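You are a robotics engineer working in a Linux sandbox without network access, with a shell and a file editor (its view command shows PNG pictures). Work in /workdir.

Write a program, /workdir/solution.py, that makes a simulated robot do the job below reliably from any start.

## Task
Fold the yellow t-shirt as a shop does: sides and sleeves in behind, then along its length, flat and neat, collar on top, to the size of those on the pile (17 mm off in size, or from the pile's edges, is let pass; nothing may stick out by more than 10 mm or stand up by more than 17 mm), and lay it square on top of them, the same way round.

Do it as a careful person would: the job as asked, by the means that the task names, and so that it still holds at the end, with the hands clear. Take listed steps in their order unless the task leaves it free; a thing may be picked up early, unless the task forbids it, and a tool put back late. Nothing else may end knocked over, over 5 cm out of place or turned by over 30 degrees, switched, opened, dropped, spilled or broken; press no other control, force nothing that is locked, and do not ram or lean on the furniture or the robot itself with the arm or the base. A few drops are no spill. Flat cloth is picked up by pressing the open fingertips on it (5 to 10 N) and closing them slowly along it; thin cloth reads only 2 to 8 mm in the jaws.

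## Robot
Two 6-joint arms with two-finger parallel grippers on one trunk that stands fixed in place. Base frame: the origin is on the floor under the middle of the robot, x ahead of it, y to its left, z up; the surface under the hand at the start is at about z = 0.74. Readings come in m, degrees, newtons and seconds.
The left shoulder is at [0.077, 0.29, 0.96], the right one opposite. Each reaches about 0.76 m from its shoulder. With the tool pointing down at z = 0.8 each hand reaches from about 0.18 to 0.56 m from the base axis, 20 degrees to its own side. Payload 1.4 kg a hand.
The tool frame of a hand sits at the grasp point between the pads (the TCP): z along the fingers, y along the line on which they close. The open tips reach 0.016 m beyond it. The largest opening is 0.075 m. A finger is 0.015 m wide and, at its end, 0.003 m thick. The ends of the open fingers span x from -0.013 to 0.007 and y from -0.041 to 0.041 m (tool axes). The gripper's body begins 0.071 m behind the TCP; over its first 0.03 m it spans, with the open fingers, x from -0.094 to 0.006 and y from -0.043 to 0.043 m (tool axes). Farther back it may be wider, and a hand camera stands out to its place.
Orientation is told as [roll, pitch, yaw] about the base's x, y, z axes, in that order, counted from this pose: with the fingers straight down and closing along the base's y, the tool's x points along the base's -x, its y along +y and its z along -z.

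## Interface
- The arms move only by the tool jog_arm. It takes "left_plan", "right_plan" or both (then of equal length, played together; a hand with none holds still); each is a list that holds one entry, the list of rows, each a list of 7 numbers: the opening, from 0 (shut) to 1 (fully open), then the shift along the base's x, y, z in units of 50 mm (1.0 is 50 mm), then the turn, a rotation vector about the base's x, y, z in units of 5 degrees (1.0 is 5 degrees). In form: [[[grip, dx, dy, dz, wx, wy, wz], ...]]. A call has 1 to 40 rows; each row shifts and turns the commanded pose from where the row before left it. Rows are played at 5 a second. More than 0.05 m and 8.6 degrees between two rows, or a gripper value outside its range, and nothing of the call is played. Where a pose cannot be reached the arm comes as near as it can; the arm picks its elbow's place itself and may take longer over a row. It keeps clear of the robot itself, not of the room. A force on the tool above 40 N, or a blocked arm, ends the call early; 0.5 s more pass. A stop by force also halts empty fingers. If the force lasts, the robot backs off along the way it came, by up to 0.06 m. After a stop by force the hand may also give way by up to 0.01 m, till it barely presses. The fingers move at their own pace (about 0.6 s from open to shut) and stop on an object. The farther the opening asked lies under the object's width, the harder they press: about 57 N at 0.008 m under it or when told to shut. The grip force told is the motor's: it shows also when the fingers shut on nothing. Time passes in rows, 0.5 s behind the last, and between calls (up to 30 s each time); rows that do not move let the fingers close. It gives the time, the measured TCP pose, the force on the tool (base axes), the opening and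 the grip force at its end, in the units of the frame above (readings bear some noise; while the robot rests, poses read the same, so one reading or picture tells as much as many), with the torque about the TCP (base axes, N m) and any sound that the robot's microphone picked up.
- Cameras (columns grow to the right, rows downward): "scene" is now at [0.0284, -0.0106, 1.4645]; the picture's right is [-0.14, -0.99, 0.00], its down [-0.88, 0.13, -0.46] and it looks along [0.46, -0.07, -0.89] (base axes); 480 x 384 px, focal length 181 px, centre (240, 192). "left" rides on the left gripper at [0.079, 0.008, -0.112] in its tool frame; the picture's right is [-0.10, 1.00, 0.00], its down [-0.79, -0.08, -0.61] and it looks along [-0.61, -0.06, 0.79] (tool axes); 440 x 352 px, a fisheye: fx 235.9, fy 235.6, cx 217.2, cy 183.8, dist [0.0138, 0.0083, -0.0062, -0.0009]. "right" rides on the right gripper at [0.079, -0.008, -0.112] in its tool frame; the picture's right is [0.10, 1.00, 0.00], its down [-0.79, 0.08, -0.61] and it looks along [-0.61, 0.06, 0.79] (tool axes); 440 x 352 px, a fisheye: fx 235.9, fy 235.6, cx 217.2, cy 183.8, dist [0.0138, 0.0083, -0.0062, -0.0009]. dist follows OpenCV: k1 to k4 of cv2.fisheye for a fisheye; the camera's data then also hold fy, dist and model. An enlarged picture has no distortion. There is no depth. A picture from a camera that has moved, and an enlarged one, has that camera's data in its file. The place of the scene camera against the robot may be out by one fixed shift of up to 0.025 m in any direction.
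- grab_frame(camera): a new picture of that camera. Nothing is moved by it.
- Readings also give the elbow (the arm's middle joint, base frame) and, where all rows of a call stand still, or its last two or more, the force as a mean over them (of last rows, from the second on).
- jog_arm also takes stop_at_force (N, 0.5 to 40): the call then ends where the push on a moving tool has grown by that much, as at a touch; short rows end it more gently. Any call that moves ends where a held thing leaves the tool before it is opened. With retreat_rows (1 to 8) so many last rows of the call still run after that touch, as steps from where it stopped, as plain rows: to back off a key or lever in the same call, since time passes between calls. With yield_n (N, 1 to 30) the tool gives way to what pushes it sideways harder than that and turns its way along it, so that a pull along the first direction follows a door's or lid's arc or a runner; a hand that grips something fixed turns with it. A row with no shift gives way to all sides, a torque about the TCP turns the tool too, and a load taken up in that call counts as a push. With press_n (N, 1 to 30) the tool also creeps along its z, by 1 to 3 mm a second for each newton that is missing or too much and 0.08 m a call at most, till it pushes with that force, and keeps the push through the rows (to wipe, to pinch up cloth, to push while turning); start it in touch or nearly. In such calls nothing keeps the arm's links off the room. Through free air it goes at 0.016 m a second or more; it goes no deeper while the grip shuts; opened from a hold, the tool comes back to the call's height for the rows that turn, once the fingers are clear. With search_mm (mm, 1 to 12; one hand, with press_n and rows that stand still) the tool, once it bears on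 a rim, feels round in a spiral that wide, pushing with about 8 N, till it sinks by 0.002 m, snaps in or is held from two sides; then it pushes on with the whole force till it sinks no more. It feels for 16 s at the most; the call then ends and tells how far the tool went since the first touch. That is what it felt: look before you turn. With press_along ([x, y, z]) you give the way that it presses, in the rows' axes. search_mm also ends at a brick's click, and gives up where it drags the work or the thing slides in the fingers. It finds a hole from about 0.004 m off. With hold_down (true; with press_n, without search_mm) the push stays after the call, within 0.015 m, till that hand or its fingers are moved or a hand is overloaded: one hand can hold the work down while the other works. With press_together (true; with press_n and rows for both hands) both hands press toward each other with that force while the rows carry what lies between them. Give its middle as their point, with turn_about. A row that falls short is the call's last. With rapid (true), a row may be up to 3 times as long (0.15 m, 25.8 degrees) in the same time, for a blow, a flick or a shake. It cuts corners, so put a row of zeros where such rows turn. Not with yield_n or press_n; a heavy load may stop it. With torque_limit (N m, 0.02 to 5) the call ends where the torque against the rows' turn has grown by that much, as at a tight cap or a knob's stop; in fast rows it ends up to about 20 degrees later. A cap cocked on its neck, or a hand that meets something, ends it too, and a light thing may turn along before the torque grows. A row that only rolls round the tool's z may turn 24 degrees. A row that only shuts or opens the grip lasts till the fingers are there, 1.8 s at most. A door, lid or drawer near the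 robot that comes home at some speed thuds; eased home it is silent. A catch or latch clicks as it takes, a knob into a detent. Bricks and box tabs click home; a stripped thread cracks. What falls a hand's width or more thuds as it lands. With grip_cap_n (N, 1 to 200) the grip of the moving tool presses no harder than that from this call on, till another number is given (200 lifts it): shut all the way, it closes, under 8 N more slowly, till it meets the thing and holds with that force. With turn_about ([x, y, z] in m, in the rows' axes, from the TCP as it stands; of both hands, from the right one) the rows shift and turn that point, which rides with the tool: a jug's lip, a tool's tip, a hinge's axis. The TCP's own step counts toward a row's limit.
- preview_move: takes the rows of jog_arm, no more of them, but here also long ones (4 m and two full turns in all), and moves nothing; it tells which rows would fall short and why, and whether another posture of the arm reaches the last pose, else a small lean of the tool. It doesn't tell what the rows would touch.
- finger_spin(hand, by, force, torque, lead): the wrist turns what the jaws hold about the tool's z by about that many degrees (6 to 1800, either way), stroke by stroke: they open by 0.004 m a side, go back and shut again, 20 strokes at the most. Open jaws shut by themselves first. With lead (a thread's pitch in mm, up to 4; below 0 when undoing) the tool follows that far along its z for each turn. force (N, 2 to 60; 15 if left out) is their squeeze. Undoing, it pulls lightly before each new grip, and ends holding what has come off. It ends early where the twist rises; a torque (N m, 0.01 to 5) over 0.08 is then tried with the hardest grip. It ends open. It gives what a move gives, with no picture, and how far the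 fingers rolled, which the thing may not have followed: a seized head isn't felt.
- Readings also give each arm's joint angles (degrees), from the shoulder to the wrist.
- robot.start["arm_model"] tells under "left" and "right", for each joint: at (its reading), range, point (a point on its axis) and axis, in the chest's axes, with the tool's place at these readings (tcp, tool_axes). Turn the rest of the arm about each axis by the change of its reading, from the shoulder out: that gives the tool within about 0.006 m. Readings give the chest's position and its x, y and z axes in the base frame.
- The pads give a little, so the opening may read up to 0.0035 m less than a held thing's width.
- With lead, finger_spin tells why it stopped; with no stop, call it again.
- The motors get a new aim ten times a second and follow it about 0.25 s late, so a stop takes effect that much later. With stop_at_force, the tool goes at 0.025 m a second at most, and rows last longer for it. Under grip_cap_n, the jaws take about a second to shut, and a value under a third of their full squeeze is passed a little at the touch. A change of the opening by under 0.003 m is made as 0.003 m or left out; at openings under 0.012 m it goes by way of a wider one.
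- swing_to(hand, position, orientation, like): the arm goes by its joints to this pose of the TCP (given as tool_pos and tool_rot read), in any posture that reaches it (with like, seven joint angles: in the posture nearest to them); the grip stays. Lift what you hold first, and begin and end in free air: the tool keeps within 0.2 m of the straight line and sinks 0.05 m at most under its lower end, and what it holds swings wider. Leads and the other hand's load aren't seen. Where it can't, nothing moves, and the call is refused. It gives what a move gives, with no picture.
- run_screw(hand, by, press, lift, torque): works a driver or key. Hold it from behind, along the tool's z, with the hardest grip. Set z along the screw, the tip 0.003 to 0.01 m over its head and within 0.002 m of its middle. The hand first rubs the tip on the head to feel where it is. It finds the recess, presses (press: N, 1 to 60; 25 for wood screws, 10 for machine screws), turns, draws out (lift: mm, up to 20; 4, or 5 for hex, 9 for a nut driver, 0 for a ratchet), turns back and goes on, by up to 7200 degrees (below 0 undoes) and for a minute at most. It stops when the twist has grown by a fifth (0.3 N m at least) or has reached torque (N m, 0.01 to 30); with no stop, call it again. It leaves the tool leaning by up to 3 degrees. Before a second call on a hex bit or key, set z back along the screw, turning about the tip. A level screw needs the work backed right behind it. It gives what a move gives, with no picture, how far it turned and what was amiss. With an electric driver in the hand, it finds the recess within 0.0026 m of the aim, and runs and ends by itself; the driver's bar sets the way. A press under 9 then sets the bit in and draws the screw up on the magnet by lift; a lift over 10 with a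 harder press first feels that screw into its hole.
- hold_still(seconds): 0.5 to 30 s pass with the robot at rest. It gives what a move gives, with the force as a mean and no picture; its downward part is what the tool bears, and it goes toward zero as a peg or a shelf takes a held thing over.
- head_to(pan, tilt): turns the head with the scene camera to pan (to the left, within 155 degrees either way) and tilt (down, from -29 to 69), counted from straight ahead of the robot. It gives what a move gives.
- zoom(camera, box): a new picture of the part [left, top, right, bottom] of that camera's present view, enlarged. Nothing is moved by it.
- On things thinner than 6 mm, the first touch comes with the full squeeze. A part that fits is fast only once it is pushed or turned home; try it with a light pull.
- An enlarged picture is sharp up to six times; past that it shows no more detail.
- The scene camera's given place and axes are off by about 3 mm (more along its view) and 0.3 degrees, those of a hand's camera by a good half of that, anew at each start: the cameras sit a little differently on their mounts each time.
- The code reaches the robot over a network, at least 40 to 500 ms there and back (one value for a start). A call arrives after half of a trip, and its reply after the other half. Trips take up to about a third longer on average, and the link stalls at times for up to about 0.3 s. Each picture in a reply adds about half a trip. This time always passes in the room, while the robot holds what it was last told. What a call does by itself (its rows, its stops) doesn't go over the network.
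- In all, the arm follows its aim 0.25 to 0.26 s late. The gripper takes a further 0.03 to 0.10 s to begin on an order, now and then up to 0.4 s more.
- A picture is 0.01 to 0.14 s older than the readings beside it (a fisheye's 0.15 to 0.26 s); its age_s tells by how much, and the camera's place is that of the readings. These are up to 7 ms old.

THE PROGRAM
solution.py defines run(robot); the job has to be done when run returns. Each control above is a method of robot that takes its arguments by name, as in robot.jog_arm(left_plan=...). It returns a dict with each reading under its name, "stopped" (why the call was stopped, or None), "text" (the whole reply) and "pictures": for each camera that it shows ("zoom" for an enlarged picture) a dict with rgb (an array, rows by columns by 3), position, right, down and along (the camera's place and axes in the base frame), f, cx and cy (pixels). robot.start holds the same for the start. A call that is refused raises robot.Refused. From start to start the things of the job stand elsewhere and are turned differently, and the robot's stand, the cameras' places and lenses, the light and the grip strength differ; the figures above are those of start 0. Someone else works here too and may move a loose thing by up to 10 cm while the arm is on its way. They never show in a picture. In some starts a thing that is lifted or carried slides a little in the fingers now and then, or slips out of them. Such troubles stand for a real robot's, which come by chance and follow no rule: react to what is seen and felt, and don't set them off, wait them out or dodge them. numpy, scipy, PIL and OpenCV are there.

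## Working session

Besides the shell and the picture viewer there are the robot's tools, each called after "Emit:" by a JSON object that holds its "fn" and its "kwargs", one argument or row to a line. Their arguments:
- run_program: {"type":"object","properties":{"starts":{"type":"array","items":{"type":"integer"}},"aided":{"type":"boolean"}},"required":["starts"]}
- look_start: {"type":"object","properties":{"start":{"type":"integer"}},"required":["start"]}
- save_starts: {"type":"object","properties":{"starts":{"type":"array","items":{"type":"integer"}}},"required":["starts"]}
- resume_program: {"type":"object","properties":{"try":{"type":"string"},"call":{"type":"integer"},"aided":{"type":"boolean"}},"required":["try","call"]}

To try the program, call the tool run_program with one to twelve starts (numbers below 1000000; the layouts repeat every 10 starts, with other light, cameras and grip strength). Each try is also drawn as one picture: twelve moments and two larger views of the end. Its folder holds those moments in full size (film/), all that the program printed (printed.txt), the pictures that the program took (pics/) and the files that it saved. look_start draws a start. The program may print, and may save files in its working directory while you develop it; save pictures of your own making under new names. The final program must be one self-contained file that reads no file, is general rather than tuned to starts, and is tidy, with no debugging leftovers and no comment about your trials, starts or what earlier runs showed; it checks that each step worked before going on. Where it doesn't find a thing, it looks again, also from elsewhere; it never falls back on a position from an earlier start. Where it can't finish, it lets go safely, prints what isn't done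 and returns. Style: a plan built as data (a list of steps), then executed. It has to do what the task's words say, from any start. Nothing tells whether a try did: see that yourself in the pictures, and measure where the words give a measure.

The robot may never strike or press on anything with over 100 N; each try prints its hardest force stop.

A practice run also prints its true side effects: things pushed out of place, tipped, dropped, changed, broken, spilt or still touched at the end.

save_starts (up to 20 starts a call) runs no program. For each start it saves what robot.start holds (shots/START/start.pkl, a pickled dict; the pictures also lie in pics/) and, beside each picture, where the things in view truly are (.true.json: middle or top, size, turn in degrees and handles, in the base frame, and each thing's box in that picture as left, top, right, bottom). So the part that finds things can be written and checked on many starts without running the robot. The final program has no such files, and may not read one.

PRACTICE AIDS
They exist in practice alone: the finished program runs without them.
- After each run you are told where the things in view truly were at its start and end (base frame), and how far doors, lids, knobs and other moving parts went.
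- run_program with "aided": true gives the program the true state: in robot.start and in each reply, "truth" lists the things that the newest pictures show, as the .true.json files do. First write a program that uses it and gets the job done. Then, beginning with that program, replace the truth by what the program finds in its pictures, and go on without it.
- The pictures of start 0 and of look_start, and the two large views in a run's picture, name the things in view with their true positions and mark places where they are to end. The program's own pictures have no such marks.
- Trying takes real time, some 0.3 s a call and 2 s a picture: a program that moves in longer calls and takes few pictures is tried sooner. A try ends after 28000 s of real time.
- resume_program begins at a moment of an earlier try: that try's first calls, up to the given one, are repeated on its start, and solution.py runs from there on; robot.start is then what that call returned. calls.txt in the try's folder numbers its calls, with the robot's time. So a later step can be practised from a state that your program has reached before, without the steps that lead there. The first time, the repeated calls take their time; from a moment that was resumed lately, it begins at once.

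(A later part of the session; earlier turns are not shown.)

```bash
cd /workdir; cat dev/parts/d_cal.py dev/parts/e_body.py
```

```text
# ---------------------------------------------------------------------------------------------
# Hand and eye

class Calibration:
    """A running estimate of where the scene camera sees the robot's origin, and of the arms' joint errors.

    All places are kept as the scene camera sees them. Each sighting lays what a hand camera sees
    of a shirt's edge onto that edge as the scene camera saw it.
    """
    CAMERA_SPREAD = 0.013
    JOINT_SPREAD = np.radians([0.6, 0.6, 0.8, 2.0, 2.0, 2.0])
    POSE_SPREAD = np.r_[[0.0025] * 3, np.radians([0.7] * 3)]
    JOINTS = {"left": slice(2, 8), "right": slice(8, 14)}

    def __init__(self, arms):
        self.arms = arms
        self.state = np.zeros(14)
        self.spread = np.diag(np.r_[[self.CAMERA_SPREAD] * 2, self.JOINT_SPREAD, self.JOINT_SPREAD] ** 2)

    @property
    def origin(self):
        return self.state[:2]

    @staticmethod
    def edge_rays(picture, colour, tip, attitude):
        """Rays to the edges of a colour that border on neither the fingers nor the picture's rim."""
        pixels = border_of(largest_patches(mask_of(picture["rgb"], colour), 3))
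        rays = rays_of(picture, pixels)
        light = picture["rgb"].max(2)
        dark = (cv2.GaussianBlur(light, (0, 0), 1) < 0.3 * np.percentile(light, 80)).astype(np.uint8)
        by_dark = cv2.dilate(dark, np.ones((7, 7), np.uint8))[tuple(pixels.astype(int).T[::-1])] > 0
        by_fingers = rays @ np.cross(tip - 0.01 * attitude[:, 2] - picture["position"], attitude[:, 1]) > 0
        by_rim = rays @ picture["along"] < 0.5
        return rays[~(by_dark & (by_fingers | by_rim))]

    def sight(self, arm, readings, picture, outline):
        """Refine the estimate by a hand camera's picture, provided that this fits the outline."""
        tip, attitude = arm.read(readings)
        model = np.zeros((6, 14))
        model[:2, :2] = np.eye(2)
        model[:, self.JOINTS[arm.name]] = arm.forward(arm.inverse(tip, attitude)[0])[2]
        expected = model @ self.state
        doubt = model @ self.spread @ model.T + np.diag(self.POSE_SPREAD ** 2)
        weight = np.linalg.inv(doubt)

        def landings(error, rays):
            spin = Rotation.from_rotvec(error[3:]).as_matrix()
            eye, rays = tip + error[:3] + spin @ (picture["position"] - tip), rays @ spin.T
            way = (outline.level - eye[2]) / np.minimum(rays[:, 2], -0.05)
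            return eye[:2] + rays[:, :2] * way[:, None], way

        rays = self.edge_rays(picture, outline.colour, tip, attitude)
        points, way = landings(expected, rays)
        near = np.flatnonzero((way < 0.33) & (np.abs(outline.distance(points)) < 0.05))
        if len(near) < 60:
            return False
        near = near[::max(1, len(near) // 250)]
        rays, blur = rays[near], 0.0007 + 0.04 * way[near] ** 2
        rounding = np.clip(outline.level - TABLE, 0, 0.012)
        run = rays[:, :2] / np.minimum(rays[:, 2:], -0.3)

        def misses(error):
            """A slanting ray grazes a rounded edge, and so lands farther out."""
            points = landings(error, rays)[0]
            slant = (outline.distance(points + 0.004 * run) - outline.distance(points - 0.004 * run)) / 0.008
            return (outline.distance(points) - rounding * (np.hypot(1, slant) - 1)) / blur

        error = expected
        for scale in np.geomspace(15, 1.5, 14):
            miss = misses(error)
            slope = np.array([misses(error + step) - misses(error - step) for step in 5e-4 * np.eye(6)]).T / 1e-3
            trust = min(1, 25 / len(miss)) * (1.5 / scale) / (1 + (miss / scale) ** 2)
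            sharpness = weight + slope.T @ (slope * trust[:, None])
            error = error - np.linalg.solve(sharpness, slope.T @ (trust * miss) + weight @ (error - expected))
        self.fit = np.mean(np.abs(misses(error)) < 2.5), (error - expected) @ weight @ (error - expected)
        if self.fit[0] < 0.45 or self.fit[1] > 40:
            return False
        self.last = expected, error, np.sqrt(np.diag(np.linalg.inv(sharpness)))
        gain = self.spread @ model.T @ weight
        self.state = self.state + gain @ (error - expected)
        self.spread = self.spread - gain @ (doubt - np.linalg.inv(sharpness)) @ gain.T
        arm.leftover = error - model @ self.state
        for name, each in self.arms.items():
            each.origin, each.joint_error = self.origin, self.state[self.JOINTS[name]]
        return True


# ---------------------------------------------------------------------------------------------
# The robot

class Body:
    """The robot's moves and looks."""
    VIEWS = (0, 58), (-20, 58), (20, 58), (0, 45)
    TABLE_TOP = (0.12, -0.68), (0.95, 0.62)

    def __init__(self, robot):
        self.robot, self.readings = robot, robot.start
        self.arms = {name: Arm(name, robot.start) for name in HANDS}
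        self.calibration = Calibration(self.arms)
        self.camera_rise = 0.0
        self.view = self.wide = None    # where the head was last turned, and the whole picture from there
        self.astray = False     # whether a move has ended early, so that the commanded poses are in doubt

    def pose(self, hand):
        return self.arms[hand].pose

    def tip(self, hand):
        return self.arms[hand].tip(self.readings)

    def holds(self, hand):
        """Whether there is cloth in a hand's shut jaws."""
        if self.readings[hand + "_grasp_force"] < 8:
            self.readings = self.robot.hold_still(seconds=0.5)
        return self.readings[hand + "_opening"] > 0.0008

    def place(self, x, y):
        """A place given from the robot's origin."""
        return self.calibration.origin + [x, y]

    def rows(self, waypoints):
        """The jog rows that lead the hands through their waypoints together; each leg takes one row or more."""
        paths = {hand: [] for hand in waypoints}
        for leg in zip(*waypoints.values()):
            ends = dict(zip(waypoints, leg))
            starts = {hand: path[-1] if path else self.pose(hand) for hand, path in paths.items()}
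            changes = [np.subtract(ends[hand], starts[hand]) for hand in ends]
            count = int(max(max(np.linalg.norm(c[:3]) / 0.045, np.linalg.norm(c[3:6]) / 7.5) for c in changes)) + 1
            for hand, path in paths.items():
                path += between(starts[hand], ends[hand], count)
        plans = {hand: [] for hand in waypoints}
        for poses in zip(*paths.values()):
            rows = {hand: self.arms[hand].row(pose) for hand, pose in zip(paths, poses)}
            parts = int(max(max(np.linalg.norm(r[1:4]) / 0.98, np.linalg.norm(r[4:]) / 1.7) for r in rows.values())) + 1
            for hand, row in rows.items():
                plans[hand] += [[float(row[0]), *map(float, row[1:] / parts)]] * parts
        return plans

    def move(self, waypoints):
        try:
            plans = self.rows(waypoints)
            for first in range(0, max(map(len, plans.values())), 40):
                self.readings = self.robot.jog_arm(
                    **{hand + "_plan": [plan[first:first + 40]] for hand, plan in plans.items()})
                if self.readings["stopped"] or "out of reach" in self.readings["text"]:
                    raise Trouble(f"a move ended early ({self.readings['stopped'] or 'out of reach'})")
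        except (Trouble, self.robot.Refused) as trouble:
            self.readings, self.astray = self.robot.hold_still(seconds=0.5), True
            for arm in self.arms.values():
                arm.restart(self.readings)
            raise Trouble(trouble) from None

    def park(self):
        """Take both hands up and out to the sides, where they hide nothing."""
        waypoints = {}
        for hand, sign in HANDS.items():
            now, rest = self.pose(hand), Pose(0.2, 0.52 * sign, 0.92)
            if np.linalg.norm(now.xy - rest.xy) > 0.01:
                raised = now.but(x=max(now.x, 0.26), z=max(now.z, 0.86), push=0)
                waypoints[hand] = [raised, raised.but(z=max(now.z, 0.88), roll=0), rest]
        if waypoints:
            self.move(waypoints)
        for hand, arm in self.arms.items() if self.astray else ():
            with suppress(self.robot.Refused):
                self.readings = self.robot.swing_to(
                    hand=hand, position=arm.told[0].tolist(), like=list(self.readings[hand + "_joint angles"]),
                    orientation=Rotation.from_matrix(arm.told[1]).as_euler("xyz", degrees=True).tolist())
        self.astray = False

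    def hover(self, poses, outline, height):
        """Bring the hands to rest over their poses, and see that the thing with this outline is still in its place."""
        self.move({hand: [pose.but(z=0.88, push=0), *[pose.but(push=0).moved(up=height)] * 3] for hand, pose in poses.items()})
        _, now = self.close_up(green if outline.colour is green else deep_yellow, outline.level, outline.points)
        self.beyond = now.area_beyond(outline), now.mask.sum() * 1e-6
        if now.area_beyond(outline) > 2e-4:
            raise Trouble("something has been moved")
        for hand in poses if outline.colour is yellow else ():
            self.calibration.sight(self.arms[hand], self.readings, self.robot.grab_frame(camera=hand)["pictures"][hand], outline)

    def scene(self, reply, name):
        picture = reply["pictures"][name]
        return {**picture, "position": np.add(picture["position"], [0, 0, self.camera_rise])}

    def close_up(self, colour, level, points):
        """An enlarged scene picture round some points, and the outline of a colour in it."""
        low, high = points.min(0), points.max(0)
        corners = [[x, y, level] for x in (low[0], high[0]) for y in (low[1], high[1])]
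        pixels = pixels_of(self.wide, np.array(corners))
        box = np.r_[pixels.min(0) - 12, pixels.max(0) + 12].clip(0, [480, 384] * 2)
        picture = self.scene(self.robot.zoom(camera="scene", box=box.tolist()), "zoom")
        return picture, Outline(picture, colour, low - 0.07, high + 0.07, level, 0.001)

    def survey(self, colour, level):
        """A close-up of the largest patch of a colour on the table, with the hands out of the way."""
        self.park()
        for view in self.VIEWS:
            if view != self.view:
                self.robot.head_to(pan=view[0], tilt=view[1])
                self.view = view
            self.wide = self.scene(self.robot.grab_frame(camera="scene"), "scene")
            rough = Outline(self.wide, colour, *self.TABLE_TOP, level, 0.004)
            if rough.area > 0.015:
                return self.close_up(colour, level, rough.points)
        raise Trouble(f"nothing {colour.__name__.replace('_', ' ')} is to be seen on the table")
```

```bash
cd /workdir; sed -n 1,260p dev/parts/f_job.py
```

```text
# ---------------------------------------------------------------------------------------------
# The job

PILE_TOP = TABLE + 0.045
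BOARD_HALF = 0.11
BOARD_LEEWAY = np.array([0.025, 0.025, 12])     # how near to a goal (x, y, heading) the board has to come
TIGHTEST_BEND = 3.7                             # radians a metre, for the board pushed by one hand
K = dict(hem_u=0.022, gap=dict(left=0.05, right=0.045), hem_inset=0.036, sleeve=(0.352, 0.176), side_allow=(-0.0036, 0.016),
         side_z=0.018, side_arc=0.8, side_extra=0.013, taper=0.02,
         phi=40, end_u=0.402, end_side=0.03, end_roll=8, end_z=0.022, end_pitch=34, end_dip=7, end_gap=0.052, end_arc=0.75, hem_at=0.417, end_pull=0.008,
         end_pinch=0.007, end_skew=-0.7, end_in=0.0,
         lay_inset=0.03, lay_side=0.028, lay_pitch=32, lay_bite=0.02, lay_z=0.046, lay_high=0.036, lay_mid=0.014, lay_roll=32,
         lay_dip=6, lay_pull=0.004, lay_gap=0.05, lay_gain=1.0, lay_steer=2.0,
         out=[(0, 0, 1), (0, 0, 1), (0, 0, 1), (0.012, 0, 0.9), (0.024, 0.003, 0.7), (0.034, 0.015, 0.5), (0.038, 0.06, 0.3)])


def pushed(board, way, bend):
    """Where a board (x, y, heading) comes to when it is pushed some way to its left, along an arc."""
    twist = np.degrees(way * bend)
    return board + np.r_[way * np.sinc(twist / 360) * unit(board[2] + twist / 2 + 90), twist]


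def first_push(board, goal, trespass):
    """The way and the bend of the first of the fewest pushes that bring a board to a goal, with no stop that trespasses."""
    def misses(pushes):
        stops = [board]
        for way, bend in pushes.reshape(-1, 2):
            stops.append(pushed(stops[-1], way, bend))
        effort = pushes * np.resize([1.5, 0.04], len(pushes))
        return np.r_[effort, (stops[-1] - goal) / BOARD_LEEWAY, [trespass(stop) / 0.01 for stop in stops[1:-1]]]

    for count in 1, 2, 3:
        limits = np.tile([0.6, TIGHTEST_BEND], count)
        guesses = product([(0.1, 0), (-0.1, 0)], repeat=count)
        best = min((least_squares(misses, np.ravel(guess), bounds=(-limits, limits), x_scale=limits) for guess in guesses),
                   key=lambda fit: fit.cost)
        if np.abs(best.fun[2 * count:]).max() < 0.6:
            break
    pushes = best.x.reshape(-1, 2)
    way, bend = next((push for push in pushes if abs(push[0]) > 0.025), pushes[np.abs(pushes[:, 0]).argmax()])
    return way / 2 if abs(way) > 0.26 else way, bend


class Grip(NamedTuple):
    """A pinch: the inner finger stays near its spot while the outer one closes in from a heading."""
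    spot: np.ndarray
    outwards: float
    yaw: float
    pitch: float = 0.0
    dip: float = 0.0        # how far the jaws tilt, so that the outer finger stands lower
    gap: float = 0.045
    push: float = 6.0

    @property
    def roll_sign(self):
        """The sign of a roll that leans the wrist away from the outer finger."""
        return np.sign(wrapped(self.outwards - self.yaw))

    def pose(self, gap, z):
        out, up = max(gap / 2, 0.002) * unit(self.dip)
        return Pose(*self.spot + out * unit(self.outwards), z + up, self.yaw, self.pitch, -self.roll_sign * self.dip, gap, self.push)

    def firmer(self):
        return self._replace(spot=self.spot - 0.004 * unit(self.outwards), gap=self.gap + 0.008, push=self.push + 1)


class Job:
    """What is known of the shirt and the pile, and what can be done with them."""

    def __init__(self, robot):
        self.body = Body(robot)
        self.shirt = self.pile = None
        self.hoped = None       # the shirt as it will be if the fold that is under way comes off
        self.home = None        # where the pile stood before it was first pushed
        self.pushed = False
        self.strokes = 0
        self.laid = False

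    # Looking

    def look_at_shirt(self):
        shirts = [shirt for shirt in (self.hoped, self.shirt) if shirt]
        if self.laid:
            _, outline = self.body.survey(deep_yellow, PILE_TOP + 0.022)
        else:
            _, outline = self.body.survey(yellow, TABLE + (0.003, 0.006, 0.009, 0.018)[len(shirts[0].creases)])
        likelier = min(shirts, key=lambda shirt: abs(len(shirt.samples()) * 1e-4 - outline.area))
        self.shirt, _ = likelier.placed(outline, 30 if "end" in likelier.creases else 60).fitted(outline)
        self.hoped = None
        return self.shirt

    def follow_shirt(self, heading):
        """See by its free half how the shirt has shifted under the hands."""
        _, outline = self.body.close_up(yellow, self.shirt.outline.level, self.shirt.samples())
        shirt = self.shirt.followed(outline, heading)
        if np.linalg.norm(shirt.middle - self.shirt.middle) > 0.035:
            raise Trouble("the shirt has been moved")
        self.shirt = shirt
        return shirt

    def look_at_pile(self):
        _, outline = self.body.survey(*((deep_yellow, PILE_TOP + 0.022) if self.laid else (green, PILE_TOP)))
        guess = Shirt(np.zeros(2), self.pile.axis if self.pile else 0.0, {"left": (0.09, 0.09), "right": (0.09, 0.09), "end": (MIDDLE, MIDDLE)})
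        self.pile, _ = guess.placed(outline, 30 if self.laid else 80).fitted(outline)
        return self.pile

    def find_things(self):
        """Find the flat shirt, whose pattern also gives the camera's true height, and the pile."""
        picture, outline = self.body.survey(yellow, TABLE + 0.003)
        self.shirt, rise = Shirt(np.zeros(2), 0.0).placed(outline, 180).fitted(outline, picture["position"])
        self.body.camera_rise += rise
        self.look_at_shirt()
        self.look_at_pile()

    # Handling cloth

    def rub(self, paths):
        """Lead shut hands along paths with their tips pressed lightly on the shirt."""
        self.body.hover({hand: path[0] for hand, path in paths.items()}, self.shirt.outline, 0.025 + 3 * (self.shirt.outline.level - TABLE))
        waypoints = {}
        for hand, path in paths.items():
            first, last = path[0].but(push=0), path[-1].but(push=0)
            waypoints[hand] = [first.moved(up=0.016), first.moved(up=0.007), first, *path, path[-1], last, last.moved(up=0.02), last.moved(up=0.06)]
        self.body.move(waypoints)

    def pinch(self, grips, z=TABLE + 0.002):
        """Pinch up the cloth; a hand that misses tries again. Returns the poses in which the hands hold it."""
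        body = self.body
        body.hover({hand: grip.pose(grip.gap, z) for hand, grip in grips.items()}, self.shirt.outline,
                   0.03 + 0.002 * max(grip.pitch for grip in grips.values()))
        empty = grips
        for _ in range(3):
            waypoints = {}
            for hand, grip in empty.items():
                opened, shut = grip.pose(grip.gap, z), grip.pose(0, z)
                touching = opened.but(push=0)
                waypoints[hand] = [*(touching.moved(up=up) for up in (0.03, 0.018, 0.011, 0.006, 0.002)), *between(touching, opened, 3),
                                   *between(opened, shut, 6), shut, shut]
            body.move(waypoints)
            empty = {hand: grip.firmer() for hand, grip in empty.items() if not body.holds(hand)}
            if not empty:
                return {hand: Pose(*body.tip(hand)[:2], z + 0.002, *body.pose(hand)[3:6]) for hand in grips}
            body.move({hand: [body.pose(hand).but(push=0).moved(up=0.025), grip.pose(grip.gap, z + 0.025).but(push=0)]
                       for hand, grip in empty.items()})
        raise Trouble(f"the {' and '.join(empty)} hand caught no cloth")

    def carry(self, paths):
        """Carry pinched cloth along paths. If that goes wrong, take back what is still held."""
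        body = self.body
        try:
            body.move(paths)
            if not all(map(body.holds, paths)):
                raise Trouble("the cloth slipped from a hand")
        except Trouble:
            reached = np.argmin(sum(np.linalg.norm(np.array(path)[:, :3] - body.tip(hand), axis=1) for hand, path in paths.items()))
            if any(map(body.holds, paths)):
                body.move({hand: [pose.moved(up=0 if body.holds(hand) else 0.03) for pose in path[reached::-1]] for hand, path in paths.items()})
            raise

    def let_go(self, away):
        """Open the jaws a little and draw the fingers out along the cloth."""
        waypoints = {}
        for hand, heading in away.items():
            pose = self.body.pose(hand).but(gap=0.018)
            waypoints[hand] = [pose.moved(out * unit(heading), up).but(roll=roll * pose.roll) for out, up, roll in K["out"]]
        self.body.move(waypoints)

    def clear_hands(self):
        """Open the jaws where they are and take the hands out of the way."""
        poses = {hand: self.body.pose(hand).moved((0.004, 0), 0.002) for hand in HANDS}
        with suppress(Trouble):
            self.body.move({hand: [pose.but(gap=max(pose.gap, 0.018), push=0)] * 3 for hand, pose in poses.items()})
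        self.body.park()

    def recover(self):
        """After a trouble, clear the hands and see how things lie now."""
        self.clear_hands()
        if self.shirt and self.pile:
            self.look_at_shirt()
            self.look_at_pile()

    # Steps

    def berth(self, goal):
        """The middle and the heading of the shirt at a goal (x, y, heading), or with no goal in line behind the pile."""
        return (self.body.place(*goal[:2]), goal[2]) if goal else (self.pile.middle + 0.297 * unit(self.pile.axis), self.pile.axis)

    def slide(self, holds, goal=None, via=None, stretch=0.0):
        """Slide and turn the shirt under shut hands. A hold is (u, v, first yaw, last yaw, pitch)."""
        body, start = self.body, self.shirt
        goal, heading = self.berth(goal)
        twist = heading - start.axis
        lag, share = 7 * np.clip(twist / 30, -1, 1), min(1, abs(twist) / 60)
        stops = [[*start.middle, 0], [*goal, twist + lag], [*goal, twist]]
        if via and share == 1:
            stops.insert(1, [*body.place(*via), 0.45 * twist])
        states = [np.array(stops[0])]
        for a, b in zip(np.array(stops), np.array(stops[1:])):
            count = 1 + int(max(np.linalg.norm((b - a)[:2]) / 0.025, abs(b - a)[2] / 6.5))
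            states += list(np.linspace(a, b, count + 1)[1:])
        level = TABLE + (0.012 if "end" in start.creases else 0.003)
        paths = {}
        for hand, (u, v, first, last, pitch) in holds.items():
            arm = start.at(u, v + start.across(u)) - start.middle
            paths[hand] = [Pose(*(state[:2] + turn("z", np.radians(state[2]))[:2, :2] @ arm * (1 + stretch * min(k, 2) / 2)),
                                level, last + share * (first - last) * (1 - k / (len(states) - 1)), pitch, push=3.0)
                           for k, state in enumerate(states)]
        self.rub(paths)
        self.shirt = replace(start, heading=start.heading + twist, centre=start.centre + goal - start.middle)
        self.look_at_shirt()

    def smooth(self):
        """Stroke out a ruck, along the side that has become the shorter."""
        shirt = self.shirt
        u, v = shirt.local(shirt.outline.points).T
        sign = min(1, -1, key=lambda sign: np.ptp(u[np.abs(sign * v - 0.12) < 0.02]))
        paths = {}
        for hand, u in ("left", 0.345), ("right", 0.085):
            pose = Pose(*shirt.at(u, 0.11 * sign), TABLE + 0.003, -60 * HANDS[hand], push=3.0)
            paths[hand] = [pose, *between(pose, pose.moved(0.025 * HANDS[hand] * unit(shirt.heading)), 6)]
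        self.rub(paths)
        self.strokes += 1
        self.look_at_shirt()

    def crease(self):
        """Where a side's crease belongs, at the hem and at the shoulder. The hem is folded narrower, as it spreads later."""
        return (self.pile.width + K["side_extra"] - np.array([K["taper"], 0])) / 2

    def fold_side(self, side):
        """Fold a side with its sleeve over onto the back; the right hand takes the hem, the left the sleeve."""
        shirt, sign = self.shirt, HANDS[side]
        if side in shirt.creases:
            raise Trouble(f"the {side} side cannot be folded again")
        outwards = shirt.heading + 90 * sign
        spots = {"right": (K["hem_u"], BODY_HALF - K["hem_inset"]), "left": K["sleeve"]}
        places = {hand: shirt.at(u, sign * v) for hand, (u, v) in spots.items()}
        places["right"] = shirt.outline.inset(places["right"], shirt.heading + 180, K["hem_u"])
        places["right"] = shirt.outline.inset(places["right"], outwards, K["hem_inset"])
        grips = {hand: Grip(place, outwards, shirt.heading - 90 - 90 * HANDS[hand], gap=K["gap"][hand])
                 for hand, place in places.items()}
        held = self.pinch(grips)
        shirt, crease = self.follow_shirt(outwards + 180), self.crease()
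        for other in shirt.creases.values():
            crease += np.clip(crease - other, -0.008, 0.008)
        self.hoped = replace(shirt, creases={**shirt.creases, side: crease})
        inwards = shirt.heading - sign * (90 - heading_of([SHOULDER, crease[1] - crease[0]]))
        paths = {}
        for i, hand in enumerate(spots):
            u, v = shirt.local(held[hand].xy)
            travel = 2 * (sign * v - self.hoped.half_width(side, u)) - K["side_allow"][i]
            end = held[hand].moved(travel * unit(inwards)).but(z=TABLE + K["side_z"] + 0.004 * (i + (i + 1) * len(shirt.creases)))
            paths[hand] = arc(held[hand], end, K["side_arc"] * travel / 2, 12)
        self.carry(paths)
        self.let_go({hand: inwards for hand in grips})
        self.look_at_shirt()

    def fold_length(self):
        """Fold the shoulders, which lie towards the robot, over to the hem; the collar comes to lie on top."""
        shirt = self.shirt
        if "end" in shirt.creases:
```

```bash
cd /workdir; sed -n 260,470p dev/parts/f_job.py; cat dev/build.py; cat dev/devrun.py
```

```text
        if "end" in shirt.creases:
            raise Trouble("the shirt cannot be folded along its length again")
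        grips = {}
        for hand, side in ("left", "right"), ("right", "left"):
            sign = HANDS[hand]
            spot = shirt.at(K["end_u"], HANDS[side] * (shirt.half_width(side, K["end_u"]) - K["end_side"]))
            heading = shirt.axis - sign * K["phi"]
            grips[hand] = Grip(shirt.outline.inset(spot, shirt.axis - 90 * sign, K["end_side"]), heading,
                               wrapped(heading + 90 * sign), K["end_pitch"], K["end_dip"], K["end_gap"])
        held = self.pinch(grips, TABLE + K["end_pinch"])
        shirt = self.follow_shirt(shirt.axis - 180)
        axis, crease = shirt.axis - 180 + K["end_skew"], (shirt.hem + K["hem_at"]) / 2
        self.hoped = replace(shirt, heading=shirt.heading - 180,
                             creases={"left": shirt.creases["right"], "right": shirt.creases["left"], "end": (crease, crease)})
        paths = {}
        for hand, pose in held.items():
            sign = HANDS[hand]
            travel = 2 * (shirt.at(crease, shirt.across(crease)) - pose.xy) @ unit(axis)
            end = Pose(*pose.xy + travel * unit(axis) + K["end_pull"] * sign * unit(axis + 90), TABLE + K["end_z"],
                       axis - sign * (90 - K["phi"]), K["end_pitch"], -sign * K["end_roll"])
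            over = arc(pose.moved(up=0.015), end, K["end_arc"] * travel / 2, 18)
            paths[hand] = [pose.moved(up=0.008), *(p.moved(-K["end_in"] * sign * unit(axis + 90) * np.sin(np.pi * (k + 1) / 18) ** 2) for k, p in enumerate(over))]
        self.carry(paths)
        self.let_go({hand: axis + sign * K["phi"] for hand, sign in HANDS.items()})
        self.look_at_shirt()

    def station(self, goal):
        """The pile's (x, y, heading) at a goal, or with no goal where it first stood."""
        return np.r_[self.body.place(*goal[:2]), goal[2]] if goal else self.home

    def trespass(self, board):
        """How far the pile's board would stand nearer the table's end than at first, or too near the shirt."""
        return max(0, self.home[1] - board[1], 0 if self.laid else 0.31 - np.linalg.norm(board[:2] - self.shirt.middle))

    def push_pile(self, goal=None):
        """Push the pile's board by a long edge with the open right hand, along an arc towards a goal."""
        pile = self.look_at_pile()
        board = np.r_[pile.middle, pile.axis]
        if not self.pushed:
            self.home = board
        way, bend = first_push(board, self.station(goal), self.trespass)
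        side = np.sign(way)
        lever = np.clip(0.0121 * bend + 0.00048 * bend ** 3, -0.065, 0.065)

        def fingers(part, clear=0.0):
            *middle, now = pushed(board, part * way, bend)
            xy = middle + lever * unit(now) - side * (BOARD_HALF + clear) * unit(now + 90)
            return self.body.arms["right"].level(Pose(*xy, TABLE + 0.004, now - 90 * side, -2, gap=0.06), 2 if self.laid else 20)

        before = fingers(0, 0.036)
        self.body.hover({"right": before}, pile.outline, 0.1)
        self.pushed = True
        path = [fingers(part ** 1.3) for part in np.linspace(0, 1, 4 + int(abs(way) / 0.011))]
        self.body.move({"right": [*(before.moved(up=up) for up in (0.03, 0.015, 0.007, 0.003, 0)), *between(before, path[0], 7),
                                  *path, path[-1], fingers(1, 0.027), fingers(1, 0.034).moved(up=0.1)]})
        self.pile = replace(pile, heading=pile.heading + np.degrees(way * bend))
        self.look_at_pile()

    def drift(self):
        """How far the trailing end of the packet that the hands are pulling lies left of the pile's middle line."""
        pile = self.pile
        reach = np.vstack([pile.samples(), pile.samples() + 0.08 * unit(pile.axis)])
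        _, outline = self.body.close_up(deep_yellow, PILE_TOP + 0.015, reach)
        along, across = np.array([unit(pile.axis), unit(pile.axis + 90)]) @ (outline.points - pile.middle).T
        if outline.area < 0.015:
            return 0.0
        return np.percentile(across[np.abs(along.max() - along - 0.068) < 0.033], [5, 95]).mean()

    def lay_on_pile(self):
        """Pull the packet by its fold up over the pile's far edge, and steer it along until it lies square on top."""
        if self.laid:
            raise Trouble("the shirt cannot be laid again")
        pile, shirt = self.look_at_pile(), self.look_at_shirt()
        outwards = shirt.axis + 180
        grips = {}
        for hand, sign in HANDS.items():
            u = shirt.end(sign * 0.07) + K["lay_inset"]
            spot = shirt.at(u, sign * (shirt.half_width(hand, u) - K["lay_side"]))
            spot = shirt.outline.inset(shirt.outline.inset(spot, outwards, K["lay_inset"]), shirt.axis + 90 * sign, K["lay_side"])
            grips[hand] = Grip(spot, outwards, shirt.axis - 90 * sign, K["lay_pitch"], K["lay_dip"], K["lay_gap"])
        held = self.pinch(grips, TABLE + 0.004)

        def holding(hand, short, up, steer=0.0):
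            """A hand's pose while the packet is still short of its place."""
            sign = HANDS[hand]
            across = (held[hand].xy - shirt.middle) @ unit(shirt.axis + 90) + K["lay_pull"] * sign
            xy = pile.middle + (short + K["lay_bite"] - shirt.length / 2) * unit(pile.axis) + across * unit(pile.axis + steer + 90)
            return Pose(*xy, PILE_TOP + K["lay_z"] + up, pile.axis + steer - 90 * sign, K["lay_pitch"], sign * (K["lay_roll"] - 60 * short))

        paths = {}
        for hand, pose in held.items():
            rim = holding(hand, pile.length - K["lay_bite"], K["lay_high"])
            raised = pose.towards(rim, 0.4).but(z=rim.z - 0.02)
            paths[hand] = [pose.moved(up=0.01), *between(pose.moved(up=0.02), raised, 4), *between(raised, rim, 3),
                           *between(rim, holding(hand, 0.032, K["lay_mid"], K["lay_steer"]), 16)]
        self.carry(paths)
        self.laid = True
        steer = np.clip(K["lay_steer"] - K["lay_gain"] * heading_of([0.14, self.drift()]), -10, 10)
        self.carry({hand: between(self.body.pose(hand), holding(hand, 0, 0, steer), 5) for hand in HANDS})
        self.let_go({hand: pile.axis + 180 for hand in HANDS})
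        self.look_at_shirt()

    # Checks: each tells what is still wrong, if anything

    def not_found(self):
        if not (self.shirt and self.pile):
            return "the shirt and the pile are not both found"
        if max(self.shirt.misfit(), self.pile.misfit()) > 0.005:
            return "the shirt or the pile does not look as it should"

    def not_slid(self, goal=None, **_):
        middle, heading = self.berth(goal)
        if np.linalg.norm(self.shirt.middle - middle) > 0.025 or abs(self.shirt.axis - heading) > 8:
            return "the shirt does not lie where it is needed"

    def not_smooth(self):
        if self.shirt.misfit() > 0.0035 + 0.0007 * self.strokes:
            return "the shirt is rucked"

    def side_not_folded(self, side):
        if side not in self.shirt.creases:
            return f"the {side} side is not folded"
        if np.abs(self.shirt.creases[side] - self.crease()).max() > 0.018 or self.shirt.misfit() > 0.004:
            return f"the {side} side is folded askew"

    def length_not_folded(self):
        if "end" not in self.shirt.creases:
            return "the shirt is not folded along its length"
        if abs(self.shirt.length - self.pile.length) > 0.025 or self.shirt.misfit() > 0.005:
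            return "the shirt is folded askew along its length"

    def not_pushed(self, goal=None):
        if goal or self.pushed:
            *middle, heading = self.station(goal)
            if np.linalg.norm(self.pile.middle - middle) > 0.027 or abs(self.pile.axis - heading) > (12 if goal else 17):
                return "the pile does not stand where it should"

    def not_laid(self):
        if not self.laid:
            return "the shirt is not on the pile"
        if np.linalg.norm(self.shirt.middle - self.pile.middle) > 0.017:
            return "the shirt does not lie square on the pile"


# ---------------------------------------------------------------------------------------------
# The plan

class Step(NamedTuple):
    what: str
    action: Callable
    fault: Callable
    settings: dict = {}


PACKET_HOLDS = {"left": (0.31, 0.062, -75, -75, 32), "right": (0.31, -0.062, 78, 78, 32)}
PLAN = [
    Step("find the shirt and the pile", Job.find_things, Job.not_found),
    Step("turn the shirt across the table", Job.slide, Job.not_slid,
         dict(goal=(0.47, 0.07, 90), via=(0.465, 0.12), holds={"left": (0.3, 0.11, -55, 35, 0), "right": (0.09, -0.1, -30, 60, 0)})),
    Step("smooth the shirt", Job.smooth, Job.not_smooth),
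    Step("fold the near side in", Job.fold_side, Job.side_not_folded, dict(side="left")),
    Step("draw the shirt nearer", Job.slide, Job.not_slid,
         dict(goal=(0.335, 0.06, 90), holds={"left": (0.405, 0.03, -90, -90, 0), "right": (0.04, 0.05, 90, 90, 0)})),
    Step("fold the far side in", Job.fold_side, Job.side_not_folded, dict(side="right")),
    Step("turn the collar towards the robot", Job.slide, Job.not_slid,
         dict(goal=(0.455, 0.0, 180), via=(0.4, 0.05), stretch=0.015, holds={"left": (0.41, 0, -115, -80, 20), "right": (0.055, 0, 0, 70, 0)})),
    Step("fold the shoulders over to the hem", Job.fold_length, Job.length_not_folded),
    Step("make room for the pile", Job.slide, Job.not_slid, dict(goal=(0.685, 0.005, 10), stretch=0.07, holds=PACKET_HOLDS)),
    Step("push the pile in front of the shirt", Job.push_pile, Job.not_pushed, dict(goal=(0.39, -0.056, 10))),
    Step("line the shirt up with the pile", Job.slide, Job.not_slid, dict(stretch=0.07, holds=PACKET_HOLDS)),
    Step("pull the shirt onto the pile", Job.lay_on_pile, Job.not_laid),
    Step("push the pile back into its place", Job.push_pile, Job.not_pushed),
]
TRIES = 9


def carry_out(job, step):
    """Do a step until its check finds no fault. Returns the fault that remains, if any."""
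    for _ in range(TRIES):
        if not step.fault(job, **step.settings):
            break
        try:
            step.action(job, **step.settings)
        except Trouble as trouble:
            print(f"While trying to {step.what}: {trouble}.")
            job.recover()
    return step.fault(job, **step.settings)


def run(robot):
    job = Job(robot)
    left = list(PLAN)
    try:
        while left:
            fault = carry_out(job, left[0])
            if fault:
                print(f"Giving up: {fault}.")
                if not carry_out(job, PLAN[-1]) and job.pushed:
                    left.remove(PLAN[-1])
                break
            left.pop(0)
    except Trouble as trouble:
        print(f"Giving up: {trouble}.")
    print("Not done: " + "; ".join(step.what for step in left) if left else "The shirt lies folded on the pile.")
import glob
src=''.join(open(f).read() for f in sorted(glob.glob('/workdir/dev/parts/*.py')))
open('/workdir/dev/core.py','w').write(src)
import os,re,time,pickle,shutil,copy,traceback,numpy as np,cv2
import core
from core import *
np.set_printoptions(precision=1,suppress=True,linewidth=200)
LOG=None
def log(*a):
    global LOG
    if LOG is None: LOG=open('log.txt','w')
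    print(*a,file=LOG,flush=True)
def number(): return int(re.search(r'start(\d+)',os.getcwd()).group(1))
def mm(x): return np.round(np.array(x,float)*1000,1)
class Proxy:
    def __init__(s,r,n=0): s.r=r;s.start=r.start;s.Refused=r.Refused;s.n=n;s.tag='';s.t0=time.time();s.job=None;s.truth=None;s.k=0;s.T={}
    def __getattr__(s,name):
        def call(**k):
            import sys
            s.n+=1;r=getattr(s.r,name)(**k)
            for t in r.get('truth') or []:
                s.T[t['name'].split()[-2]]=t
                if 'yellow' in t['name']: s.truth=t
            if name=='jog_arm':
                f=sys._getframe(2).f_code.co_name
                if f in('carry','rub','move'): f=sys._getframe(3).f_code.co_name
                for h in HANDS:
                    if h+'_plan' in k and (f!='park' or r['stopped']):
                        a=s.job.body.arms[h]
                        log(f"  {s.n:3d} {f[:10]:10s} t={r['time_s']:.0f} w={time.time()-s.t0:.0f} {h[0]} p={np.round(np.array(a.pose[:3])*1000).astype(int)} o={np.round(a.pose[3:6]).astype(int)} err={mm(a.tip(r)-a.pose[:3])} F={np.array(r[h+'_ft_force'])} op={r[h+'_opening']*1000:.1f} gf={r[h+'_grasp_force']:.0f}"+(f" STOP={r['stopped']}" if r['stopped'] else ''))
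                ex=[l for l in r['text'].split('\n') if l and not re.match(r'(stops so|time_s|left_|right_|chest|head|left joints|right joints)',l)]
                if ex: log('     ',ex)
            for c,p in (r.get('pictures') or {}).items():
                if c=='zoom' and s.tag.startswith('s11') and s.truth: log(f'  {s.n:3d} TRUE',onpile(s.T))
                if c!='scene':
                    nm=f'{s.tag}_{s.n:03d}_{c}'
                    cv2.imwrite(nm+'.png',p['rgb'][...,::-1])
                    if c=='zoom': p={**p,'position':np.add(p['position'],[0,0,s.job.body.camera_rise])}
                    pickle.dump((p,r.get('truth'),{k:v for k,v in s.job.body.readings.items() if k not in('pictures','text')}),open(nm+'.pkl','wb'))
            return r
        return call
def describe(s):
    d=s.distance(s.outline.points)
    return f"m={mm(s.middle)} h={s.heading:.1f} ax={s.axis:.1f} "+' '.join(f'{k}={mm(v)}' for k,v in s.creases.items())+f" W={s.width*1000:.0f} L={s.length*1000:.0f} res={np.abs(d).mean()*1000:.1f} out={d.max()*1000:.1f} in={d.min()*1000:.1f}"
def instrument(job,px):
    for name in('look_at_shirt','look_at_pile'):
        def f(*a,old=getattr(job,name),name=name,**k):
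            s=old(*a,**k);log(f'  {px.n:3d} {name[8:]}',describe(s),*(['top',px.truth['top_z']] if px.truth else []));return s
        setattr(job,name,f)
    def drift(old=job.drift):
        d=old();log(f'  {px.n:3d} drift {d*1000:.1f}');return d
    job.drift=drift
    def follow(h,old=job.follow_shirt):
        a=job.shirt;s=old(h);log(f'  {px.n:3d} follow',mm(s.middle-a.middle),f'{s.heading-a.heading:.1f}','hands',*[mm(s.local(job.body.tip(h)[:2])) for h in HANDS]);return s
    job.follow_shirt=follow
    def hover(*a,old=job.body.hover,**k):
        t=px.tag;px.tag=t+'h'
        try: return old(*a,**k)
        finally: px.tag=t;log(f'  {px.n:3d} beyond cm2',np.array(getattr(job.body,'beyond',0))*1e4)
    job.body.hover=hover
    def fp(b,g,t,old=core.first_push):
        w,k=old(b,g,t);log(f'  {px.n:3d} plan way={w*1000:.0f} bend={k:.1f} from',b*[1e3,1e3,1],'to',pushed(b,w,k)*[1e3,1e3,1],'goal',g*[1e3,1e3,1]);return w,k
    core.first_push=fp
    cal=job.body.calibration
    def sight(arm,*a,old=cal.sight,**k):
        ok=old(arm,*a,**k);u=np.r_[[1000]*3,[57.3]*3]
        log(f'  {px.n:3d} sight',arm.name[0],ok,np.round(getattr(cal,'fit',0),2),*(('innov',(cal.last[1]-cal.last[0])*u,'sd',cal.last[2]*u) if ok else ()));return ok
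    cal.sight=sight
def save(job,px,i):
    b=job.body
    st=dict(job={k:v for k,v in job.__dict__.items() if k!='body' and not callable(v)},body={k:v for k,v in b.__dict__.items() if k not in('robot','calibration','readings','move') and not callable(v)},
            cal={k:v for k,v in b.calibration.__dict__.items() if not callable(v)},n=px.n)
    pickle.dump(st,open(f'state_{i}.pkl','wb'));log(f'== state {i} saved at call {px.n}')
def begin(robot,state=None):
    shutil.copy('/workdir/dev/core.py','core_used.py')
    px=Proxy(robot);job=Job(px);px.job=job
    if state:
        st=pickle.load(open(state,'rb'))
        job.__dict__.update(st['job']);job.body.__dict__.update(st['body']);job.body.calibration.__dict__.update(st['cal']);px.n=st['n']
    instrument(job,px)
    return job,px
def steps(job,px,first,last,go_on=False):
    core.print=lambda *a:(log('PRINT',*a),print(*a))
    for i,st in list(enumerate(core.PLAN))[first:last]:
        px.tag=f's{i}';log('##',i,st.what)
        try: fault=carry_out(job,st._replace(fault=lenient(st) if go_on else st.fault))
        except Trouble as e: fault=f'(raised) {e}'
        if fault:
            log('FAULT',fault);print('FAULT',i,fault)
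            try: px.zoom(camera='scene',box=[120,80,400,304])
            except Exception: pass
            return False
        save(job,px,i)
        if px.truth and i in(5,7,8,11,12): log('TRUTH',i,skew(px.truth),onpile(px.T) if i>10 else cuffs(job,px) if i==7 else '')
    return True
def lenient(st):
    def f(job,**k):
        r=st.fault(job,**k)
        if r and ('askew' in r or 'square' in r): log('IGNORED',r);return None
        return r
    return f
def closeups(job,px,names=('let_go',)):
    for name in names:
        def f(*a,old=getattr(job,name),name=name,**k):
            t=px.tag;px.tag=t+name[0]
            for h in HANDS: px.grab_frame(camera=h)
            px.zoom(camera='scene',box=[130,90,390,298])
            px.tag=t;return old(*a,**k)
        setattr(job,name,f)
def ticket():
    import fcntl
    with open('/workdir/dev/ticket','a+') as f:
        fcntl.flock(f,fcntl.LOCK_EX);f.seek(0);n=f.read().split().count(str(number()));f.write(f'{number()}\n')
    return n
def filmed(job,px,fn,cuts,box=[150,70,410,278],hands=HANDS):
    body=job.body;old=body.move
    def move(w,*a,**k):
        import sys
        n=len(list(w.values())[0])
        if fn not in(sys._getframe(1).f_code.co_name,sys._getframe(2).f_code.co_name) or n<=max(cuts): return old(w,*a,**k)
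        for i,j in zip([0]+cuts,cuts+[n]):
            old({h:p[i:j] for h,p in w.items()},*a,**k)
            t=px.tag;px.tag=t+'f'
            for h in hands: px.grab_frame(camera=h)
            px.zoom(camera='scene',box=box);px.tag=t
    body.move=move

def skew(t):
    c=np.array(t['own_corners'])[:,:2];n=np.array(t['neck'][:2]);C=np.array(t['corners'])[:,:2]
    hem=c[:2].mean(0);d=c[1]-c[0];w=np.linalg.norm(d);d/=w
    return f"hemspread={w*1000:.0f} neck-hem lateral={(n-hem)@d*1000:.0f} along={(n-hem)@np.array([-d[1],d[0]])*1000:.0f} sides={np.round(np.linalg.norm(C-np.roll(C,1,0),axis=1)*1000)} top={t['top_z']}"

def onpile(T):
    g=T['green'];h=g['yaw']+90;A=np.array([unit(h),unit(h+90)]);c=np.array(g['centre'][:2])
    f=lambda p:np.round((np.array(p)[...,:2]-c)@A.T*1000).astype(int).tolist()
    y=T['yellow']
    return f"green={np.round(c*1000)} h={h:.0f} blue={f(T['blue']['centre'])} yellow={f(y['centre'])} box={f(y['corners'])} hem={f(y['own_corners'][:2])} neck={f(y['neck'])} top={y['top_z']}"

def cuffs(job,px):
    t=px.truth;s=job.shirt;C=np.array(t['corners'])[:,:2];c=C.mean(0);h=np.array(t['own_corners'])[:2,:2]
    A=np.array([unit(s.axis),unit(s.axis+90)])
    return f"cuffs={mm((np.array(t['own_corners'])[2:,:2]-c)@A.T).tolist()} neck={mm((np.array(t['neck'][:2])-c)@A.T)} hem={mm((h.mean(0)-c)@A.T)} top={t['top_z']}"
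```

```bash
cd /workdir; ls runs | tail -14; ls runs/041_start1109 | head -100 | tr '\n' ' '; echo; grep -n -A200 '## 12' runs/041_start1109/log.txt | cut -c1-230 | grep -v 'push_pile\|hover' | head -80
```

```text
039_start1084
040_start1084
041_start1100
041_start1101
041_start1102
041_start1103
041_start1104
041_start1105
041_start1106
041_start1107
041_start1108
041_start1109
041_start1116
041_start1117
calls.txt core_used.py film film.png log.txt pics printed.txt s0_004_zoom.pkl s0_004_zoom.png s0_006_zoom.pkl s0_006_zoom.png s0_008_zoom.pkl s0_008_zoom.png s10_114_zoom.pkl s10_114_zoom.png s10h_108_zoom.pkl s10h_108_zoom.png s10h_109_left.pkl s10h_109_left.png s10h_110_right.pkl s10h_110_right.png s11_116_zoom.pkl s11_116_zoom.png s11_118_zoom.pkl s11_118_zoom.png s11_125_zoom.pkl s11_125_zoom.png s11_130_zoom.pkl s11_130_zoom.png s11h_120_zoom.pkl s11h_120_zoom.png s11h_121_left.pkl s11h_121_left.png s11h_122_right.pkl s11h_122_right.png s12_132_zoom.pkl s12_132_zoom.png s12_138_zoom.pkl s12_138_zoom.png s12_140_zoom.pkl s12_140_zoom.png s12_146_zoom.pkl s12_146_zoom.png s12_148_zoom.pkl s12_148_zoom.png s12_154_zoom.pkl s12_154_zoom.png s12_156_zoom.pkl s12_156_zoom.png s12_162_zoom.pkl s12_162_zoom.png s12_164_zoom.pkl s12_164_zoom.png s12_170_zoom.pkl s12_170_zoom.png s12_172_zoom.pkl s12_172_zoom.png s12_178_zoom.pkl s12_178_zoom.png s12_180_zoom.pkl s12_180_zoom.png s12_186_zoom.pkl s12_186_zoom.png s12_188_zoom.pkl s12_188_zoom.png s12_194_zoom.pkl s12_194_zoom.png s12_196_zoom.pkl s12_196_zoom.png s12_202_zoom.pkl s12_202_zoom.png s12h_134_zoom.pkl s12h_134_zoom.png s12h_142_zoom.pkl s12h_142_zoom.png s12h_150_zoom.pkl s12h_150_zoom.png s12h_158_zoom.pkl s12h_158_zoom.png s12h_166_zoom.pkl s12h_166_zoom.png s12h_174_zoom.pkl s12h_174_zoom.png s12h_182_zoom.pkl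 s12h_182_zoom.png s12h_190_zoom.pkl s12h_190_zoom.png s12h_198_zoom.pkl s12h_198_zoom.png s1_016_zoom.pkl s1_016_zoom.png s1_024_zoom.pkl s1_024_zoom.png s1h_010_zoom.pkl s1h_010_zoom.png s1h_011_left.pkl s1h_011_left.png s1h_012_right.pkl s1h_012_right.png s1h_018_zoom.pkl 
161:## 12 push the pile back into its place
162-  132 pile m=[385.  -63.2] h=7.5 ax=9.3 left=[ 68.4 101.3] right=[88.7 95.3] end=[231.8 236.2] W=189 L=218 res=1.3 out=4.2 in=-5.8 top 0.823
163-  132 plan way=-202 bend=-0.8 from [385.  -63.2   9.3] to [ 434.3 -258.6   19.1] goal [ 518.  -442.8   27.4]
165-  134 beyond cm2 [ 0.  48.4]
167-  138 pile m=[ 448.2 -248.9] h=20.2 ax=24.6 left=[ 54.8 106.4] right=[106.3  92.6] end=[228.7 240.7] W=191 L=217 res=2.0 out=5.1 in=-17.1 top 0.823
168-  140 pile m=[ 448.2 -249.1] h=20.4 ax=24.6 left=[ 54.7 104.9] right=[105.9  94.1] end=[229.2 240.5] W=191 L=217 res=2.0 out=5.4 in=-17.5 top 0.823
169-  140 plan way=-205 bend=0.2 from [ 448.2 -249.1   24.6] to [ 529.6 -437.4   22.2] goal [ 518.  -442.8   27.4]
171-  142 beyond cm2 [  0.  290.5]
173-  146 pile m=[ 543.2 -426.5] h=22.3 ax=28.4 left=[ 44.2 110.9] right=[117.3  92. ] end=[226.6 243.2] W=195 L=217 res=2.5 out=5.8 in=-22.0 top 0.823
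174-  148 pile m=[ 543.5 -426.3] h=24.3 ax=28.5 left=[ 52.7 104.6] right=[108.8  98. ] end=[229.5 239.2] W=194 L=218 res=2.6 out=5.4 in=-24.7 top 0.823
175-  148 plan way=136 bend=-3.7 from [ 543.5 -426.3   28.5] to [ 510.8 -295.8   -0.4] goal [ 518.  -442.8   27.4]
177-  150 beyond cm2 [  0.5 390.3]
179-  154 pile m=[ 514.  -309.1] h=3.4 ax=3.6 left=[80.3 96.9] right=[85.5 99.9] end=[233.6 233.8] W=191 L=218 res=1.5 out=5.7 in=-6.7 top 0.823
180-  156 pile m=[ 514.2 -309.1] h=3.0 ax=3.6 left=[77.5 97.7] right=[87.8 99. ] end=[232.9 234.5] W=190 L=218 res=1.5 out=5.4 in=-6.4 top 0.823
181-  156 plan way=-27 bend=3.7 from [ 514.2 -309.1    3.6] to [ 514.5 -336.    -2.1] goal [ 518.  -442.8   27.4]
183-  158 beyond cm2 [ 0.  89.1]
185-  162 pile m=[ 516.2 -331.8] h=0.1 ax=-0.2 left=[83.  97.1] right=[81.  99.6] end=[234.4 233.6] W=190 L=218 res=1.6 out=5.8 in=-6.4 top 0.823
186-  164 pile m=[ 516.1 -331.8] h=0.3 ax=-0.2 left=[85. 97.] right=[79.6 99.4] end=[235.1 233.8] W=190 L=218 res=1.6 out=6.4 in=-6.7 top 0.823
187-  164 plan way=-111 bend=-0.5 from [ 516.1 -331.8   -0.2] to [ 518.6 -443.1    2.8] goal [ 518.  -442.8   27.4]
189-  166 beyond cm2 [  0.  148.1]
191-  170 pile m=[ 531.2 -432.5] h=3.4 ax=7.9 left=[ 61.6 110.6] right=[107.7  88.6] end=[226.3 241.6] W=193 L=218 res=2.2 out=5.3 in=-12.5 top 0.823
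192-  172 pile m=[ 531.2 -432.4] h=4.9 ax=8.1 left=[ 66.3 106.6] right=[101.   92.8] end=[228.8 239.4] W=193 L=218 res=2.2 out=5.6 in=-14.1 top 0.823
193-  172 plan way=37 bend=3.7 from [ 531.2 -432.4    8.1] to [ 523.4 -396.1   16. ] goal [ 518.  -442.8   27.4]
195-  174 beyond cm2 [  0.  389.3]
197-  178 pile m=[ 526.5 -404.7] h=7.7 ax=12.8 left=[ 54.4 112.7] right=[106.1  87.9] end=[227.2 242.4] W=193 L=217 res=2.1 out=5.8 in=-14.3 top 0.823
198-  180 pile m=[ 526.7 -404.7] h=9.0 ax=12.8 left=[ 60.5 108. ] right=[101.2  92.1] end=[228.8 239.7] W=192 L=218 res=2.1 out=6.1 in=-16.6 top 0.823
199-  180 plan way=186 bend=0.6 from [ 526.7 -404.7   12.8] to [ 475.4 -226.4   19.3] goal [ 518.  -442.8   27.4]
201-  182 beyond cm2 [  0.1 389.1]
203-  186 pile m=[ 473.2 -247.4] h=18.0 ax=23.0 left=[ 54.  109.9] right=[109.1  88.9] end=[226.8 241.6] W=192 L=218 res=2.0 out=4.8 in=-16.6 top 0.823
204-  188 pile m=[ 473.2 -247.5] h=19.6 ax=23.0 left=[ 61.3 104.7] right=[101.   93.7] end=[229.6 238.7] W=191 L=218 res=2.0 out=4.8 in=-18.4 top 0.823
205-  188 plan way=-94 bend=3.7 from [ 473.2 -247.5   23. ] to [ 494.2 -338.3    3.1] goal [ 518.  -442.8   27.4]
207-  190 beyond cm2 [  0.  147.1]
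209-  194 pile m=[ 499.  -332.1] h=7.2 ax=8.3 left=[72.2 97.9] right=[ 91.5 100. ] end=[232.2 235.5] W=191 L=218 res=1.5 out=5.2 in=-5.9 top 0.823
210-  196 pile m=[ 498.9 -332.2] h=8.0 ax=8.6 left=[73.8 97.4] right=[ 86.9 100.8] end=[233.5 234.4] W=191 L=218 res=1.5 out=5.9 in=-6.5 top 0.823
211-  196 plan way=-112 bend=-2.5 from [ 498.9 -332.2    8.6] to [ 530.6 -438.9   24.4] goal [ 518.  -442.8   27.4]
213-  198 beyond cm2 [  0.  297.1]
215-  202 pile m=[ 538.9 -430.3] h=21.2 ax=26.0 left=[ 50.5 107.5] right=[110.   95.6] end=[228.5 240.8] W=195 L=217 res=2.4 out=5.3 in=-21.1 top 0.823
216-== state 12 saved at call 202
217-TRUTH 12 hemspread=26 neck-hem lateral=0 along=4 sides=[207. 176. 209. 166.] top=0.823 green=[ 525. -434.] h=24 blue=[17, 2] yellow=[-3, -3] box=[[-103, 81], [-98, -95], [110, -77], [104, 88]] hem=[[96, 9], [99, -17]] neck=[10
```

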